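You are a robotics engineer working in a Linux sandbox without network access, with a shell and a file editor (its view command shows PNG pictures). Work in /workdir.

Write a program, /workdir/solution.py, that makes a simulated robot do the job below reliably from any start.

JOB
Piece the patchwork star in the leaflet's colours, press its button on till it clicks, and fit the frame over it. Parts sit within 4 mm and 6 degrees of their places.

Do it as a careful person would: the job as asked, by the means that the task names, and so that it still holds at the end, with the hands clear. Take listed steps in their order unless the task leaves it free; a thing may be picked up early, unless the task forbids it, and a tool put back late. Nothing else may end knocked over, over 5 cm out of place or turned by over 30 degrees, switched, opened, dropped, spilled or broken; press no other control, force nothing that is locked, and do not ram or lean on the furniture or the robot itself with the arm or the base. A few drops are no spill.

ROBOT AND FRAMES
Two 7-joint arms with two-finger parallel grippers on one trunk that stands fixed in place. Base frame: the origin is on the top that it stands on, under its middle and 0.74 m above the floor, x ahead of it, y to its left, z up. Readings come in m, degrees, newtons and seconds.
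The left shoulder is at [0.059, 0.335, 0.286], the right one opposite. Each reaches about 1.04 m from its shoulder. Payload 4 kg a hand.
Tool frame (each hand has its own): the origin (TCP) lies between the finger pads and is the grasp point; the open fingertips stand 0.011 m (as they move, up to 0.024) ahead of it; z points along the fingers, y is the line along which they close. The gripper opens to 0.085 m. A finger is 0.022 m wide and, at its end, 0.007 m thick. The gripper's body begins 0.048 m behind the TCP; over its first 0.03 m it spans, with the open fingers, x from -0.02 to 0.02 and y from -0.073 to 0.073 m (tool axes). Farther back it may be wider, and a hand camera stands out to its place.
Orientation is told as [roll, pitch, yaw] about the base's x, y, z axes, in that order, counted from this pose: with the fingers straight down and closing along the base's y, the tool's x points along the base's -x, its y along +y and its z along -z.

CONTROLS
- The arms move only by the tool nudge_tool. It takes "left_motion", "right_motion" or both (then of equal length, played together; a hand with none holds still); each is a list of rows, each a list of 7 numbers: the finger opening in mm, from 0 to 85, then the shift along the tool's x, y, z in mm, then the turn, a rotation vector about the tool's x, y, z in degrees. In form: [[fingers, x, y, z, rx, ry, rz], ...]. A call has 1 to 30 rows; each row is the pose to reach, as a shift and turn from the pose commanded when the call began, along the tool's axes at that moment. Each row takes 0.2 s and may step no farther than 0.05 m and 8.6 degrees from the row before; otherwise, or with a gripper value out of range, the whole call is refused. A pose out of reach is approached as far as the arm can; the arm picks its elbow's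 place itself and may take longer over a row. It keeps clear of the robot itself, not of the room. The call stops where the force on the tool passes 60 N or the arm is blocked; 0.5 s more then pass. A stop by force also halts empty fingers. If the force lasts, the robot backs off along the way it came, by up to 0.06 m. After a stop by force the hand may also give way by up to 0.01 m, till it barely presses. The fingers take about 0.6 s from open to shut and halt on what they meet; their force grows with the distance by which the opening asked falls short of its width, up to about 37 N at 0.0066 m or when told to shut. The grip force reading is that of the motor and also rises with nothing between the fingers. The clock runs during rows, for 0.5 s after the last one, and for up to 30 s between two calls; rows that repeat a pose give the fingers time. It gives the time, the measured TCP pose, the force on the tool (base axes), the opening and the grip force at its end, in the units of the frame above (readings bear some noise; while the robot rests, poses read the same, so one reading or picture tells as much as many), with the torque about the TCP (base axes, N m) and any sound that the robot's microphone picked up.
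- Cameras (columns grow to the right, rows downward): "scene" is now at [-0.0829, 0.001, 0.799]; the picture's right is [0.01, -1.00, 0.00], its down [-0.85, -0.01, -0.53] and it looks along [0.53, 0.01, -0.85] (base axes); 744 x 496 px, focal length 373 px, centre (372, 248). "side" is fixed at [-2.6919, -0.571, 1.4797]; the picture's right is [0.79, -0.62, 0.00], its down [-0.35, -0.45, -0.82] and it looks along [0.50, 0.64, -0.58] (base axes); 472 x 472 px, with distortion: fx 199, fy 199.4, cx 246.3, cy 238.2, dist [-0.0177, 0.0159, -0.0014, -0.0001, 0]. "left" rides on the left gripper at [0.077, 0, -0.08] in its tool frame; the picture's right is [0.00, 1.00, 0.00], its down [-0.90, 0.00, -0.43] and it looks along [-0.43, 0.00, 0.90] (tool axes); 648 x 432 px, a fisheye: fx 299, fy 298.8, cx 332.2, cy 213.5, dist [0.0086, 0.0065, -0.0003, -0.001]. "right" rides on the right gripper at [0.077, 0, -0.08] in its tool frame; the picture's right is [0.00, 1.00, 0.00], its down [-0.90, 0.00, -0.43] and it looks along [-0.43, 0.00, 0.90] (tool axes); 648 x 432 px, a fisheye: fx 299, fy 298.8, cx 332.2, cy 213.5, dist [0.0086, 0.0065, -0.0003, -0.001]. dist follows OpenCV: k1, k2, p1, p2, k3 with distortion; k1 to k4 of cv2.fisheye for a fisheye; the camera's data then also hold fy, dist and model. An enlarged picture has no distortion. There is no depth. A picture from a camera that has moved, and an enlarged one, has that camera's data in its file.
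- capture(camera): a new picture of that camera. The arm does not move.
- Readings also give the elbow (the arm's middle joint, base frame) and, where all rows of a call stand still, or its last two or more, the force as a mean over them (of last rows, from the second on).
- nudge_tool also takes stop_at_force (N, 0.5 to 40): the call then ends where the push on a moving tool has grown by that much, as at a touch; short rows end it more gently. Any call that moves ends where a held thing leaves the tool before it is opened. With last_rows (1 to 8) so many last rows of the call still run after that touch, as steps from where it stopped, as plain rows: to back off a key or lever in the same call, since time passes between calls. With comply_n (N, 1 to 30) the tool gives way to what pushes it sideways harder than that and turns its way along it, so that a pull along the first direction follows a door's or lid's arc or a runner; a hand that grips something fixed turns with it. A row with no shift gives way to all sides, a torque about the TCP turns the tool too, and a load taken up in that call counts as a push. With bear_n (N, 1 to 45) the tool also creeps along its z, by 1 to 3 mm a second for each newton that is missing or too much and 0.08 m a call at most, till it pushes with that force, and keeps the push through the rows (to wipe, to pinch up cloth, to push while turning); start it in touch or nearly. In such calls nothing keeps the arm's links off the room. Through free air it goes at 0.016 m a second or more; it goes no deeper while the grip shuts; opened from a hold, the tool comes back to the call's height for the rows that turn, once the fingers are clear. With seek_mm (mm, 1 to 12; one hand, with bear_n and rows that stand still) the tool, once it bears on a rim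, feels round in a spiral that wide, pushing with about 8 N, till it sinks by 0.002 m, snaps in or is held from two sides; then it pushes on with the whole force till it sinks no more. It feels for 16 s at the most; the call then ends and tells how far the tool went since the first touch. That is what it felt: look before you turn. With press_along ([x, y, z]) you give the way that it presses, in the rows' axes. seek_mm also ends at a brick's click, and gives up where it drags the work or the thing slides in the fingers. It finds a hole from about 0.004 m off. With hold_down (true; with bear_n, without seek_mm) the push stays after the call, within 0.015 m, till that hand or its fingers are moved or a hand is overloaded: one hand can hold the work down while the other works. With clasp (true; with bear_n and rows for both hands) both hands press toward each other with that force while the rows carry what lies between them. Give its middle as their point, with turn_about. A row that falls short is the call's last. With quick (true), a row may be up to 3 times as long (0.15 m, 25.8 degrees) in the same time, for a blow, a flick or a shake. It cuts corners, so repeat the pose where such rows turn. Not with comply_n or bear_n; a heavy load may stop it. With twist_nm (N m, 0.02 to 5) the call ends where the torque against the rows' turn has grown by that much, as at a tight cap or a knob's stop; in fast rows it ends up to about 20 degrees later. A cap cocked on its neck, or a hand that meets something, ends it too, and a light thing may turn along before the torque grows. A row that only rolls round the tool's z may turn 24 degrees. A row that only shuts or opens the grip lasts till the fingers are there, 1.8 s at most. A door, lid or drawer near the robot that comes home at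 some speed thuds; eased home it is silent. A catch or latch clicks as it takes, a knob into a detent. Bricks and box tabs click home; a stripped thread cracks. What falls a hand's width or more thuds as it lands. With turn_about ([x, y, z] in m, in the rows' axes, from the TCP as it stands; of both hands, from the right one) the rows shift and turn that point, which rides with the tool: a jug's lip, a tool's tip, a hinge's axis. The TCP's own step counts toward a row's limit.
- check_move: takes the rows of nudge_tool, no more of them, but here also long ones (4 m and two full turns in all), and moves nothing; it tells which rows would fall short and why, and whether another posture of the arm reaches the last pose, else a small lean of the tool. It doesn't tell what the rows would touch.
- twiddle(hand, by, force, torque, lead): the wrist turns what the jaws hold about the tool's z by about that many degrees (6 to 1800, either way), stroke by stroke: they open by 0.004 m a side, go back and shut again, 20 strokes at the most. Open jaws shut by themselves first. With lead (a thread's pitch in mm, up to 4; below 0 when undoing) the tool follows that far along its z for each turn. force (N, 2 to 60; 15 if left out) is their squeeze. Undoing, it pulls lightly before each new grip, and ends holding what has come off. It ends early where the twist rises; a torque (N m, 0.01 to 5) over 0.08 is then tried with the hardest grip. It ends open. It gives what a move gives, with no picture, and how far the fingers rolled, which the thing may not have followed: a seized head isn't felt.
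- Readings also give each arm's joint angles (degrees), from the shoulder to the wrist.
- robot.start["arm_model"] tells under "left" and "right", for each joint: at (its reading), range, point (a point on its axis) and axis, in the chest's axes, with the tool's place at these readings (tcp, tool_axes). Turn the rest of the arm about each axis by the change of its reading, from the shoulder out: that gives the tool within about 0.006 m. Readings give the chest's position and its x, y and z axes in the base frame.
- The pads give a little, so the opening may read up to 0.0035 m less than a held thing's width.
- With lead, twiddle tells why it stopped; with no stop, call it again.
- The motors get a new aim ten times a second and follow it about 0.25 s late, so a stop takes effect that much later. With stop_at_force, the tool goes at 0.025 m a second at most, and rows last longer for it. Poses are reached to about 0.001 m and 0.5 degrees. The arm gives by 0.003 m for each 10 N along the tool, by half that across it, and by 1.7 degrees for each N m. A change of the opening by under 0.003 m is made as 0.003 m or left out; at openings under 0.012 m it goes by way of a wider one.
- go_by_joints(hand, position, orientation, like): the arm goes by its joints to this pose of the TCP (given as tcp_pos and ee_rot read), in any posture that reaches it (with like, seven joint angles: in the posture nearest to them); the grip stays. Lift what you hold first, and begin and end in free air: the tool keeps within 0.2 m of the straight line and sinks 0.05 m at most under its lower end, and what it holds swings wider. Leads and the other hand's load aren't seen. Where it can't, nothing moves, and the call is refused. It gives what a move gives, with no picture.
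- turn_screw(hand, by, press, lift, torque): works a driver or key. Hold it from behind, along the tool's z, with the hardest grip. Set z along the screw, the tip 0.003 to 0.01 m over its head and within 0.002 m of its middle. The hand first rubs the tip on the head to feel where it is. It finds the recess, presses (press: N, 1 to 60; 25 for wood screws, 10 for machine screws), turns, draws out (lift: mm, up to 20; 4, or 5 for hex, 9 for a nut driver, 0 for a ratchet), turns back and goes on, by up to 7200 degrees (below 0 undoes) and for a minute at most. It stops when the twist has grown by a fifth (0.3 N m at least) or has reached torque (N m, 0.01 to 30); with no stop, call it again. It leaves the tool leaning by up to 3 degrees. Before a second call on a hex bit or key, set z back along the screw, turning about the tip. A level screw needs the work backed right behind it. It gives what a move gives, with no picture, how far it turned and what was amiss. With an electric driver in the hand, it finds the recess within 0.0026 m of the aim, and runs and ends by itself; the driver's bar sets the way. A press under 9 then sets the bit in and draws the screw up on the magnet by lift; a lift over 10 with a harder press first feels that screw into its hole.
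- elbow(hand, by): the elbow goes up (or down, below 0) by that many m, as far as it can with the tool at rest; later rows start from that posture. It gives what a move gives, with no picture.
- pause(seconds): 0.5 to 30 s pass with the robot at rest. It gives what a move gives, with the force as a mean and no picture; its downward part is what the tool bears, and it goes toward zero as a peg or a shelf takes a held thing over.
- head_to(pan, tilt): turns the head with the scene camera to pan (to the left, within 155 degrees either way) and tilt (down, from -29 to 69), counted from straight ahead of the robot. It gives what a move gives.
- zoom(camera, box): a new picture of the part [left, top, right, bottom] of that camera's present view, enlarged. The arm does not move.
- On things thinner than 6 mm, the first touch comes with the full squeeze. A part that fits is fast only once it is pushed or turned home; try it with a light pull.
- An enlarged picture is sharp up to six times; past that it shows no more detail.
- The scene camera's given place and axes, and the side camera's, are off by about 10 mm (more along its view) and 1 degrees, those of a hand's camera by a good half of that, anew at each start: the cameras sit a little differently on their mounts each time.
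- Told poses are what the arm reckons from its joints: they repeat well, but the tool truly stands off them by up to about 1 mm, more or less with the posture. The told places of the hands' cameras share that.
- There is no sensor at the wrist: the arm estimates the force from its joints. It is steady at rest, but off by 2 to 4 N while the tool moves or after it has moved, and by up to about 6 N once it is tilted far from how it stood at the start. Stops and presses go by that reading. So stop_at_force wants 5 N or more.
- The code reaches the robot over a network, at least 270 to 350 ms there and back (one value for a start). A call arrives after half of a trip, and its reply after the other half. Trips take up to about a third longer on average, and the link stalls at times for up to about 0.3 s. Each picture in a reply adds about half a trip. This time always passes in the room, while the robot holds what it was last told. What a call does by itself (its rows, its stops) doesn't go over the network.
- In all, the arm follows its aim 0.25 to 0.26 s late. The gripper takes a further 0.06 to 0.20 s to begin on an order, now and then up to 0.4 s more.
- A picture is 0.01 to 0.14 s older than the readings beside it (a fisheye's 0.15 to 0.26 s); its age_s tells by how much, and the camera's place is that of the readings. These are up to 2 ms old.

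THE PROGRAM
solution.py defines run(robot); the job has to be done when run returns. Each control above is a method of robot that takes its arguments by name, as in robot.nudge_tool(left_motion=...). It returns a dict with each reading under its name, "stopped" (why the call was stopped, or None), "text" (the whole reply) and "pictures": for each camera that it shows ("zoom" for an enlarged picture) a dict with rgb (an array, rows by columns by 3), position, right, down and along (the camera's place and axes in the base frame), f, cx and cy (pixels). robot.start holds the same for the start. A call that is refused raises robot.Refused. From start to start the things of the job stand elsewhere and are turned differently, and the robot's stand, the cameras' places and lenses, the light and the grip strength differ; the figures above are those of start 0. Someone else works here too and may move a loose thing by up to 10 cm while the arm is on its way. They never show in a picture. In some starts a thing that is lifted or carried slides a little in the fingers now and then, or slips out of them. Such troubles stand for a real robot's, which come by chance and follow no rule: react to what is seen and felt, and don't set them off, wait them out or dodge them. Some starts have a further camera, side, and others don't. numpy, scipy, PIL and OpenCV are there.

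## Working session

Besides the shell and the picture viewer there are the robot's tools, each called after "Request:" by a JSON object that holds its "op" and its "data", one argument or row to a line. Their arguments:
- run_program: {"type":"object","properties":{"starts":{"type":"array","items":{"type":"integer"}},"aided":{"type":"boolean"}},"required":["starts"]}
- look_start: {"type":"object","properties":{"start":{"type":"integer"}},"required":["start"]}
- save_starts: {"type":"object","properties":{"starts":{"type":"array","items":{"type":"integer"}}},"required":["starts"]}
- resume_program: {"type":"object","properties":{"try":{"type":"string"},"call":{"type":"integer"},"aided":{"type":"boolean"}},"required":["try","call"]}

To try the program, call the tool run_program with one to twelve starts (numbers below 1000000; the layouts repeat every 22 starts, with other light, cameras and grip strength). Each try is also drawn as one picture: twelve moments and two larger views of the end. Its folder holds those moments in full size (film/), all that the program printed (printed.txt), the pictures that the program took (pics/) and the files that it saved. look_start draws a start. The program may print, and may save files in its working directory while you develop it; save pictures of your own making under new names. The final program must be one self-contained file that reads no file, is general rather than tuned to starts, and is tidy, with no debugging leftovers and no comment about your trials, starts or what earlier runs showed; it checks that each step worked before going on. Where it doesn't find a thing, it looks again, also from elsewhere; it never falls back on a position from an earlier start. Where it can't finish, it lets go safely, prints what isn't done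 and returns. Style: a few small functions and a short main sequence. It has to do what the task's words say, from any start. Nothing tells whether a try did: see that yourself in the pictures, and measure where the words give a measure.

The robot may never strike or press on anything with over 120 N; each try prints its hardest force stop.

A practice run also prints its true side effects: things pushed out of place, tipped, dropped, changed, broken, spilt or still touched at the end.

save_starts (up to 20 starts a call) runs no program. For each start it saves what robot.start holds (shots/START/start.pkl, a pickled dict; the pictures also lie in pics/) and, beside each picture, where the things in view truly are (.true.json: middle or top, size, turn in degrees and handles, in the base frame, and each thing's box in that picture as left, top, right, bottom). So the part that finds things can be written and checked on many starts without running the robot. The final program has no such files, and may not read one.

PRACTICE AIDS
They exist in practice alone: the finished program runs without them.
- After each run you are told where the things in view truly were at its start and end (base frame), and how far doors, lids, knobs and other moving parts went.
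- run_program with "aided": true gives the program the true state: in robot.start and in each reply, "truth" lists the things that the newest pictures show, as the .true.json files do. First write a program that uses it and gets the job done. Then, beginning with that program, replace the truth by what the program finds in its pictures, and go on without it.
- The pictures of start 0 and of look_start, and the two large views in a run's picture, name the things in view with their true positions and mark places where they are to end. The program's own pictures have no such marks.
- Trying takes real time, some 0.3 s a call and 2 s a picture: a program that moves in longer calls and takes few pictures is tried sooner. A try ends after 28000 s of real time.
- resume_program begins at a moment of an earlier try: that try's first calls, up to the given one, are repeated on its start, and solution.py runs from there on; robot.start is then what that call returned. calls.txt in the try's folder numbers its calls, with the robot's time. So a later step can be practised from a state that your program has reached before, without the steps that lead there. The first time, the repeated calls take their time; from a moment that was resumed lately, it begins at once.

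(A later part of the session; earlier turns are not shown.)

View /workdir/tmp/m.png

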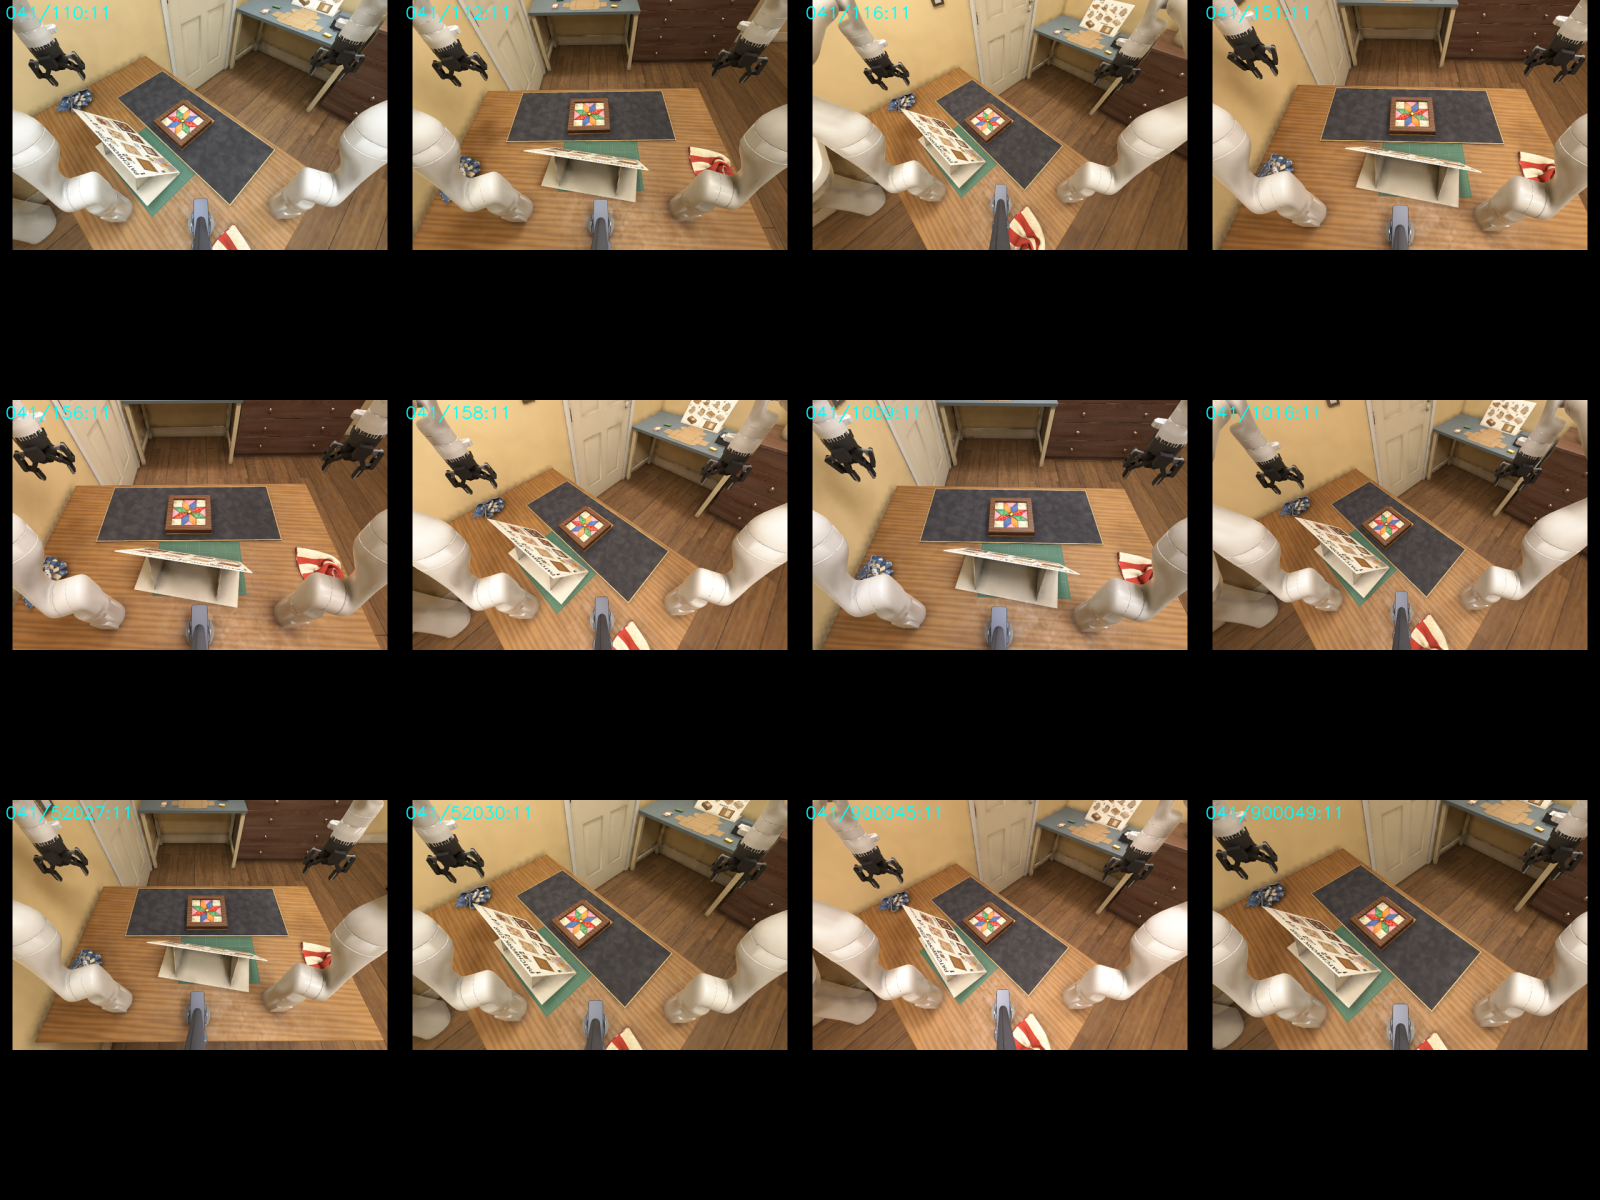

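```bash
cd /workdir && grep -n -i 'tray' runs/041_start112/log.txt | cut -c1-160 | head -60
```

```text
10:#11 fit tray_in wooden tray s=0.83 [525.4 49.8 21.2] yaw 89.8 tilt 0.0 d [2.8 -1.4 1.2 0.0 0.0 -0.2]
12:#13 fit tray_in wooden tray s=0.79 [524.4 51.0 21.7] yaw 89.8 tilt 0.0 d [2.2 -0.1 0.5 0.0 0.0 -0.2]
13:mount left [-3.3 -5.4 3.6] [-0.31  0.37  0.42] tray [524.9 50.4 21.6]
21:#23 fit check_patches wooden tray s=0.82 [524.9 50.7 21.6] yaw 89.8 tilt 0.0 d [0.3 -0.0 0.0 0.0 0.0 0.0]
39:#37 fit find_tray  whole s=0.82 [525.0 50.2 21.6] yaw 89.8 tilt 0.0 d [-0.5 -0.1 0.0 0.0 0.0 -0.0]
46:#45 fit check_patches wooden tray s=0.84 [525.2 50.3 21.6] yaw 89.8 tilt 0.0 d [0.1 -0.2 0.0 0.0 0.0 -0.0]
64:#59 fit find_tray  whole s=0.81 [524.8 50.2 21.6] yaw 89.8 tilt 0.0 d [-0.1 0.3 0.0 0.0 0.0 0.1]
81:#78 fit check_patches wooden tray s=0.82 [524.9 50.3 21.6] yaw 89.8 tilt 0.0 d [0.1 -0.1 0.0 0.0 0.0 -0.0]
91:#85 fit measure_tray wooden tray s=0.71 [524.4 50.5 21.6] yaw 89.8 tilt 0.0 d [0.2 0.5 0.0 0.0 0.0 -0.0]
107:#98 fit measure_tray wooden tray s=0.70 [524.7 49.6 21.6] yaw 89.8 tilt 0.0 d [-0.9 -0.3 0.0 0.0 0.0 0.1]
123:#111 fit measure_tray wooden tray s=0.69 [525.3 50.5 21.6] yaw 89.8 tilt 0.0 d [0.9 -0.6 0.0 0.0 0.0 -0.0]
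139:#124 fit measure_tray wooden tray s=0.81 [524.8 50.2 21.6] yaw 89.8 tilt 0.0 d [-0.3 0.5 0.0 0.0 0.0 -0.1]
155:#137 fit measure_tray wooden tray s=0.72 [524.8 50.1 21.6] yaw 89.7 tilt 0.0 d [-0.1 -0.0 0.0 0.0 0.0 -0.1]
167:#147 fit find_tray  whole s=0.60 [530.8 60.2 21.6] yaw 90.8 tilt 0.0 d [10.1 -6.0 0.0 0.0 0.0 1.1]
184:#166 fit check_patches wooden tray s=0.82 [530.6 60.5 21.6] yaw 90.8 tilt 0.0 d [0.3 0.2 0.0 0.0 0.0 0.0]
188:#169 fit measure_tray wooden tray s=0.72 [529.7 60.3 21.6] yaw 90.8 tilt 0.0 d [-0.1 0.9 0.0 0.0 0.0 0.0]
197:#176 fit measure_tray wooden tray s=0.73 [530.3 59.8 21.6] yaw 90.8 tilt 0.0 d [-0.5 -0.5 0.0 0.0 0.0 0.0]
201:#179 fit measure_tray wooden tray s=0.79 [530.5 60.3 21.6] yaw 90.8 tilt 0.0 d [0.5 -0.2 0.0 0.0 0.0 0.0]
212:#187 fit measure_tray wooden tray s=0.74 [530.0 59.6 21.6] yaw 90.8 tilt 0.0 d [-0.7 0.5 0.0 0.0 0.0 -0.0]
221:#195 fit measure_tray wooden tray s=0.72 [530.7 60.3 21.6] yaw 90.7 tilt 0.0 d [0.7 -0.8 0.0 0.0 0.0 -0.1]
232:#203 fit measure_tray wooden tray s=0.65 [530.9 60.4 21.6] yaw 90.8 tilt 0.0 d [0.1 -0.2 0.0 0.0 0.0 0.1]
241:#211 fit measure_tray wooden tray s=0.74 [530.2 60.7 21.6] yaw 90.7 tilt 0.0 d [0.3 0.7 0.0 0.0 0.0 -0.0]
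250:#218 fit measure_tray wooden tray s=0.70 [530.4 60.1 21.6] yaw 90.7 tilt 0.0 d [-0.6 -0.3 0.0 0.0 0.0 0.0]
259:#225 fit measure_tray wooden tray s=0.68 [530.2 60.1 21.6] yaw 90.7 tilt 0.0 d [0.1 0.3 0.0 0.0 0.0 -0.0]
270:#233 fit measure_tray wooden tray s=0.77 [529.9 59.5 21.6] yaw 90.7 tilt 0.0 d [-0.6 0.3 0.0 0.0 0.0 0.0]
286:#246 fit measure_tray wooden tray s=0.78 [530.3 59.8 21.6] yaw 90.8 tilt 0.0 d [0.2 -0.5 0.0 0.0 0.0 0.0]
299:#258 fit measure_tray wooden tray s=0.71 [530.3 60.0 21.6] yaw 90.8 tilt 0.0 d [0.3 -0.0 0.0 0.0 0.0 -0.0]
310:#266 fit measure_tray wooden tray s=0.78 [530.1 60.3 21.6] yaw 90.7 tilt 0.0 d [0.3 0.2 0.0 0.0 0.0 -0.0]
326:#279 fit measure_tray wooden tray s=0.70 [530.6 60.2 21.6] yaw 90.8 tilt 0.0 d [-0.1 -0.5 0.0 0.0 0.0 0.1]
340:#291 fit tray_in wooden tray s=0.64 [530.7 60.9 21.9] yaw 90.9 tilt 0.0 d [-1.3 -1.1 0.3 0.0 0.0 0.9]
342:#293 fit tray_in wooden tray s=0.65 [530.5 61.2 22.0] yaw 90.9 tilt 0.0 d [1.2 1.2 0.2 0.0 0.0 0.9]
343:mount right [-0.5 0.5 2.1] [-0.07 -0.   -0.16] tray [530.6 61.0 22.0]
352:#301 fit measure_tray wooden tray s=0.61 [530.5 60.6 22.0] yaw 91.0 tilt 0.0 d [-0.4 0.2 0.0 0.0 0.0 0.1]
368:#314 fit measure_tray wooden tray s=0.58 [529.5 61.3 22.0] yaw 90.9 tilt 0.0 d [0.7 1.0 0.0 0.0 0.0 -0.0]
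381:#326 fit measure_tray wooden tray s=0.63 [531.0 60.8 22.0] yaw 91.0 tilt 0.0 d [-0.5 -1.5 0.0 0.0 0.0 0.1]
392:#334 fit measure_tray wooden tray s=0.67 [530.4 60.6 22.0] yaw 90.9 tilt 0.0 d [-0.2 0.6 0.0 0.0 0.0 -0.2]
408:#347 fit measure_tray wooden tray s=0.68 [530.5 60.8 22.0] yaw 91.0 tilt 0.0 d [0.1 -0.1 0.0 0.0 0.0 0.2]
424:#360 fit measure_tray wooden tray s=0.71 [530.8 60.6 22.0] yaw 90.9 tilt 0.0 d [-0.2 -0.3 0.0 0.0 0.0 -0.2]
440:#373 fit measure_tray wooden tray s=0.65 [530.7 60.6 22.0] yaw 90.9 tilt 0.0 d [0.1 0.1 0.0 0.0 0.0 0.0]
456:#386 fit measure_tray wooden tray s=0.74 [530.6 60.9 22.0] yaw 90.9 tilt 0.0 d [0.3 0.1 0.0 0.0 0.0 0.0]
463:#393 fit check_patches wooden tray s=0.81 [530.6 61.0 22.0] yaw 90.9 tilt 0.0 d [0.0 -0.0 0.0 0.0 0.0 0.0]
493:#404 fit measure_tray wooden tray s=0.74 [530.2 60.6 22.0] yaw 90.7 tilt 0.0 d [-0.4 0.4 0.0 0.0 0.0 -0.2]
```

```bash
cd /workdir && ./show 041/112 130 150 | grep -v check_patches; echo; ./show 041/1009 62 72 | grep -v check_patches; echo; ./show 041/116 76 84 | grep -v check_patches
```

```text
#130 t308.6 l n14 g50 [680.8 229.6 94.4] [0.0 0.0 -179.8] F [1.3 -3.6 -0.1] gap 50.8 OFF [-0.9 0.2 0.3][-0.0 -0.0 0.2]
#131 fit measure pink triangle s=0.76 [682.2 229.4 9.6] yaw 89.8 tilt 0.0 d [0.7 -1.2 0.0 0.0 0.0 -0.2]
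#132 t310.9 l n2 g50 [681.9 229.8 65.3] [0.0 0.0 -179.9] F [2.6 -2.8 -0.3] gap 50.8 OFF [-0.3 0.4 0.5][-0.0 0.0 0.3]
#133 t313.1 l n7 g50 [681.9 229.7 44.5] [-0.1 -0.1 179.6] F [0.4 -2.6 0.2] gap 50.8 OFF [-0.3 0.3 -0.3][0.1 0.1 -0.2]
#134 t315.2 l n2 g26 [681.9 229.7 44.8] [0.0 0.0 179.6] F [0.5 -2.5 -0.1] gap 34.4 OFF [-0.3 0.3 0.0][0.0 -0.0 -0.2]
#135 t318.0 l n10 g26 [525.1 118.5 95.4] [0.0 -0.1 179.6] F [-0.2 -0.9 -0.6] gap 34.4 OFF [0.1 0.5 0.5][0.0 0.1 -0.2]
#136 fit measure_load pink triangle s=0.74 [525.6 118.6 58.1] yaw 89.6 tilt 1.1 d [0.1 -0.5 -2.1 0.9 -0.3 -0.0]
#136 fit measure_load pink triangle s=0.47 [526.7 118.3 60.2] yaw 89.5 tilt 0.1 d [-0.2 -1.7 -0.0 0.0 0.0 -0.1]
#137 fit measure_tray wooden tray s=0.72 [524.8 50.1 21.6] yaw 89.7 tilt 0.0 d [-0.1 -0.0 0.0 0.0 0.0 -0.1]
#138 t320.3 l n2 g26 [524.0 118.5 89.2] [0.0 1.0 179.6] F [1.5 -2.2 1.4] gap 34.4 OFF [-0.1 0.6 0.2][0.1 -0.0 -0.1]
#139 t323.5 l n11 g26 [524.5 119.4 64.7] [-0.4 0.8 179.7] F [0.3 -1.8 -0.1] gap 26.4 stopped in row 11 (left hand): the held thing left the tool; the commanded pose is now the measured  OFF [0.0 0.0 0.0][-0.0 0.0 0.0]
>> Trouble: the pink triangle has slipped out
#139 == let_go
#140 t324.9 l n2 g34 [524.4 119.4 64.8] [-0.4 0.8 179.6] F [-0.1 -2.2 -0.6] gap 34.4 OFF [-0.1 0.0 0.1][0.0 -0.0 -0.1]
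#141 t326.7 l n5 g34 [524.5 118.8 95.1] [-0.4 0.9 179.7] F [1.4 -0.9 -1.0] gap 34.4 OFF [0.0 -0.4 0.4][-0.0 -0.1 0.0]
#142 t330.4 l n14 g34 [434.2 471.7 370.6] [-0.1 0.0 -159.9] F [0.8 -3.1 -0.7] gap 34.4 OFF [-2.0 -0.6 0.6][0.1 0.0 0.1]
#143 t331.9 go_bl n1 g0 [436.0 472.1 370.0] [-0.1 0.0 -160.0] F [-0.4 -1.7 0.3] gap 34.4
#144 t333.3 r n3 g85 [435.2 -471.9 369.9] [-0.1 -0.1 160.0] F [0.3 -0.4 -1.1] gap 85.3 OFF [0.1 0.1 -0.1][0.1 0.1 -0.0]
#145 t334.4 go_br n1 g0 [435.2 -471.9 370.0] [-0.1 -0.1 160.0] F [0.4 -0.4 -1.0] gap 85.3
#146 t337.4 l n11 g85 [463.0 49.4 270.2] [0.2 9.9 179.9] F [-0.1 -3.4 0.9] gap 85.3 OFF [0.1 -1.1 0.8][-0.2 0.1 0.2]
#147 fit find_tray  whole s=0.60 [530.8 60.2 21.6] yaw 90.8 tilt 0.0 d [10.1 -6.0 0.0 0.0 0.0 1.1]
#147 == survey
#148 t340.8 l n8 g85 [498.8 339.9 317.9] [0.3 10.1 -179.3] F [-0.4 -1.6 1.0] gap 85.3 OFF [0.5 0.2 0.5][-0.3 -0.1 -0.1]
#150 t343.8 l n8 g85 [497.8 49.4 317.4] [0.1 10.0 -179.3] F [1.0 -2.6 0.1] gap 85.3 OFF [-0.4 -0.3 -0.0][-0.1 -0.0 -0.1]

#62 fit measure cream square s=0.73 [586.3 -111.2 21.1] yaw -0.0 tilt 0.0 d [-0.0 -0.3 0.0 0.0 0.0 0.1]
#62 == install cream square
#62 == bring cream square
#63 t144.8 r n10 g65 [427.9 -445.8 93.7] [0.0 -0.1 179.9] F [-2.4 0.6 1.0] gap 65.4 OFF [0.4 0.1 0.1][0.0 0.1 -0.1]
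#64 fit measure cream square s=0.86 [425.3 -445.8 9.1] yaw -0.2 tilt 0.0 d [1.3 -0.1 0.0 0.0 0.0 -0.2]
#65 t147.0 r n2 g65 [425.9 -445.7 62.6] [0.1 -0.1 180.0] F [-1.6 -0.3 1.4] gap 65.4 OFF [0.6 0.1 0.4][-0.1 0.1 0.2]
#66 t149.2 r n7 g65 [425.1 -446.0 42.4] [0.1 -0.1 180.0] F [-0.9 0.2 0.9] gap 65.4 OFF [-0.2 -0.2 0.2][-0.1 0.1 0.2]
#67 t150.6 r n2 g41 [425.0 -446.0 42.3] [0.1 -0.1 180.0] F [-0.9 0.3 1.0] gap 41.0 OFF [-0.3 -0.2 0.1][-0.1 0.1 0.2]
>> Trouble: the fingers have missed the cream square
#67 == let_go
#68 t152.0 r n2 g49 [425.0 -446.0 42.4] [0.1 -0.1 180.0] F [-0.9 0.3 1.0] gap 49.0 OFF [-0.3 -0.2 0.2][-0.1 0.1 0.2]
#69 t154.0 r n6 g49 [425.5 -445.6 93.8] [0.1 -0.1 180.0] F [-0.2 -0.4 -0.4] gap 49.0 OFF [0.2 0.2 0.2][-0.1 0.1 0.2]
#70 t155.3 l n3 g85 [436.6 472.2 370.0] [0.1 0.1 -160.0] F [1.6 0.8 2.0] gap 85.1 OFF [0.0 -0.0 0.0][-0.1 -0.1 -0.0]
#71 t156.4 go_bl n1 g0 [436.6 472.2 370.0] [0.1 0.1 -160.0] F [1.8 0.9 1.8] gap 85.1
#72 t158.8 r n8 g49 [430.6 -469.1 369.7] [0.1 0.0 160.2] F [-2.2 0.4 2.1] gap 49.0 OFF [-0.3 -0.2 -0.3][-0.1 0.0 0.2]

#76 t171.2 l n14 g50 [712.4 106.6 93.9] [-0.2 8.0 135.1] F [-1.2 0.0 -0.2] gap 49.9 OFF [0.4 0.5 -0.7][0.1 -0.1 0.1]
#77 fit measure pink triangle s=0.67 [715.4 103.6 9.3] yaw 45.0 tilt 0.0 d [0.7 0.2 0.0 0.0 0.0 -0.0]
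#78 t173.7 l n2 g50 [712.7 106.0 63.8] [-0.2 8.0 135.1] F [-0.8 -0.7 0.5] gap 49.9 OFF [-0.2 -0.0 -0.4][0.1 -0.1 0.1]
#79 t175.8 l n6 g50 [712.8 105.8 43.8] [-0.2 8.0 135.2] F [-0.2 -0.8 1.1] gap 49.9 OFF [-0.1 -0.2 -0.4][0.1 -0.1 0.2]
#80 t177.5 l n2 g26 [712.9 105.7 43.9] [0.2 7.7 135.2] F [-1.4 -0.1 0.9] gap 25.9 OFF [0.0 -0.3 -0.3][0.1 0.4 0.2]
>> Trouble: the fingers have missed the pink triangle
#80 == let_go
#81 t178.9 l n2 g34 [712.9 105.7 43.9] [0.2 7.7 135.2] F [-1.4 0.0 0.9] gap 34.1 OFF [0.0 -0.3 -0.3][0.1 0.4 0.2]
#82 t180.9 l n6 g34 [713.1 106.1 94.9] [0.1 7.7 135.2] F [-0.3 0.2 -1.0] gap 34.1 OFF [0.2 0.1 0.3][0.1 0.3 0.2]
#83 t185.1 l n16 g34 [436.6 472.6 369.8] [0.0 -0.1 -160.2] F [0.3 -1.5 0.7] gap 34.1 OFF [0.9 0.5 -0.2][-0.0 0.1 -0.2]
#84 t186.6 go_bl n1 g0 [436.1 472.5 370.1] [0.0 0.0 -160.2] F [-0.3 0.7 1.1] gap 34.1
```

```bash
cd /workdir && ls runs/041_start112 | head -20
```

```text
calls.txt
film
film.png
log.pkl
log.txt
palette.pkl
pics
printed.txt
solution.py
states.pkl
```

View /workdir/runs/041_start112/film.png

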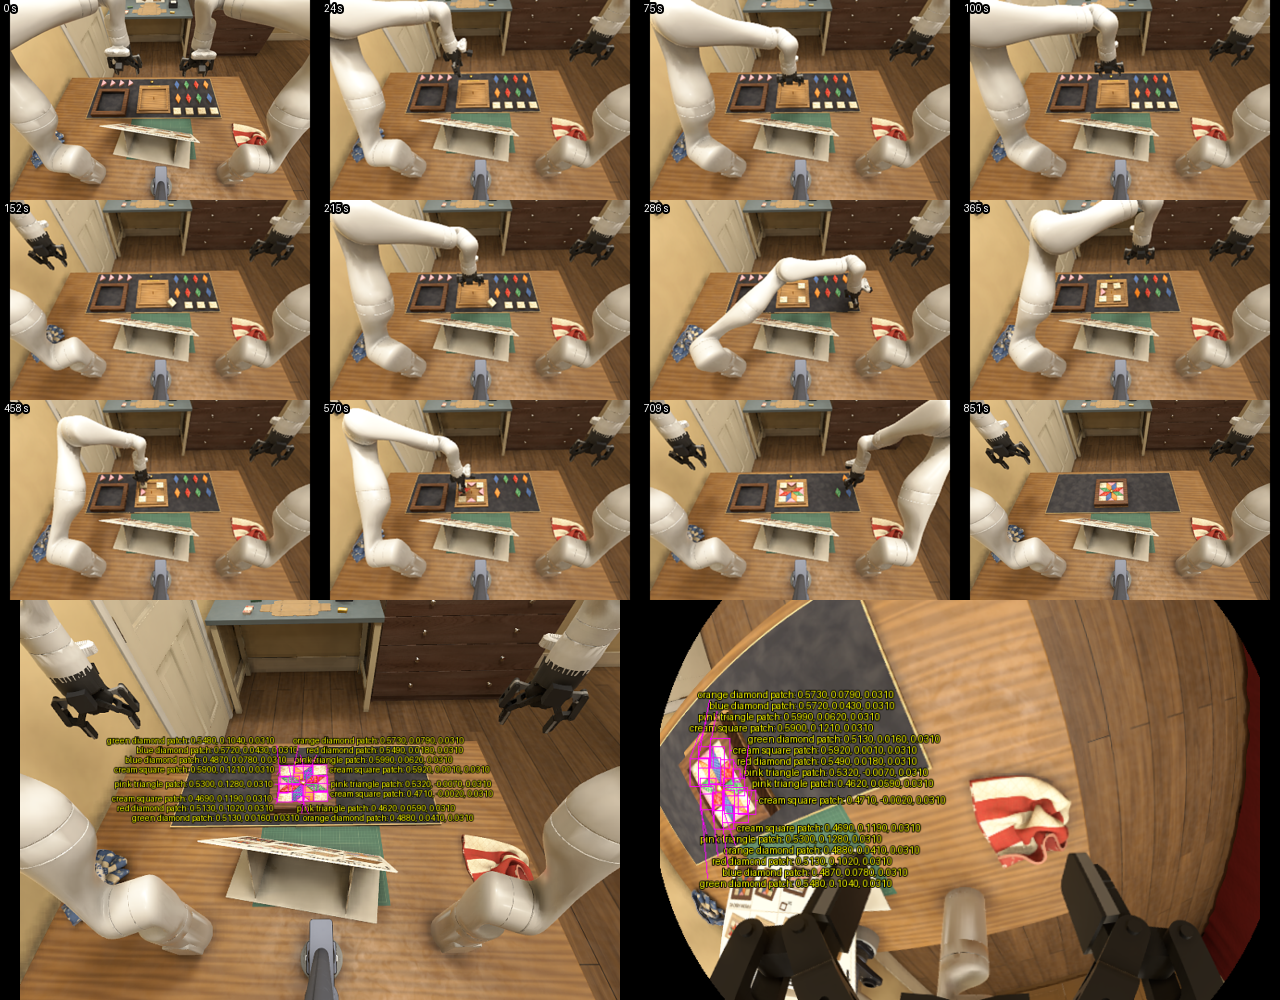

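```bash
cd /workdir && cat mk.sh && ./mk.sh clean && wc solution.py && tail -70 solution.py && python3 -m pyflakes solution.py 2>&1 | head; grep -n -i -E 'open\(|pickle|imwrite|truth|debug|todo' solution.py
```

```text
#!/bin/bash
# usage: mk.sh [extra files]; builds the dev solution.py (with recorder). "mk.sh clean" builds the final one.
cd /workdir
if [ "$1" = clean ]; then cat src/[a-z]_*.py > solution.py; else cat src/[a-z]_*.py "$@" dev/armmodel.py dev/footer.py > solution.py; fi
python3 -c "import solution" && wc -l solution.py
1453 solution.py
 1453  8966 73313 solution.py
            bring(bench, strays[0], [])
        elif misfit > (slidable if place.colour in FABRICS else 7):
            bring(bench, part, there.alike())
        elif place.colour in FABRICS and misfit > (2 if nudges < 2 else TOLERANCE):
            slide(bench, part, min(there.alike(), key=lambda goal: norm(goal - part.pose)))
            nudges += 1
        else:
            if place.shape is BUTTON:
                part.pose = there.pose
                press(bench, part)
            bench.loose.remove(part)
            return bench.laid.append(place)
    raise Trouble(f"the {place} will not sit in its place")


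def check_patches(bench):
    """Looks whether the laid patches still sit in their places, and sees to those that do not seem to."""
    view = bench.overlook(bench.tray.middle, 260).look(bench.tray.middle, 140)
    bench.tray = fit([view], bench.tray, (4, 4, 0, 0, 0, 2), bench.things(bench.tray))[0]
    for place in [part for part in bench.laid if part.colour in FABRICS]:
        there, others = bench.in_tray(place), bench.near(bench.tray.middle, 130, place)
        covered = view.sees(there.outline(place.shape.height + 1, 4), others).mean() < 0.75
        found = there if covered else level_fit(bench, view, [there], others)
        if not found or found.misfit(there) > TOLERANCE - 0.7:
            bench.laid.remove(place)
            bench.loose.append(found or there)
            bench.overlook(there.middle, 210)
            measure(bench, bench.loose[-1])
            measure_tray(bench)
            install(bench, place)


def let_go(bench):
    """Sets down on the mat what the working hand still holds, and lifts the hand clear."""
    with suppress(Trouble):
        if bench.load and bench.arm.holds:
            goal = spare_place(bench)
            bench.doubts.append(goal[:3, 3])
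            carry(bench, goal)
            lower(bench, goal)
    if bench.wanted:
        release(bench)


def piece_together(bench):
    """Finds out where everything is, then does what is left of the job."""
    bench.park()
    find_tray(bench)
    bench.wanted = bench.wanted or read_leaflet(bench)
    survey(bench)
    check_patches(bench)
    for place in bench.missing():
        install(bench, place)
        if place.colour in FABRICS and not any(part.colour in FABRICS for part in bench.missing()):
            check_patches(bench)


def run(robot):
    bench, setbacks = Bench(robot), []
    while setbacks.count(len(bench.laid)) < 9:
        try:
            piece_together(bench)
            break
        except (Trouble, robot.Refused) as trouble:
            print("Trouble:", trouble)
            setbacks.append(len(bench.laid))
            let_go(bench)
    bench.park()
    if bench.missing() or not bench.wanted:
        print("Not done:", ", ".join(map(str, bench.missing())) or "the whole job")
python3.13: No module named pyflakes
```

```bash
cd /workdir && cp solution.py solution_042.py
```

```text
(no output)
```

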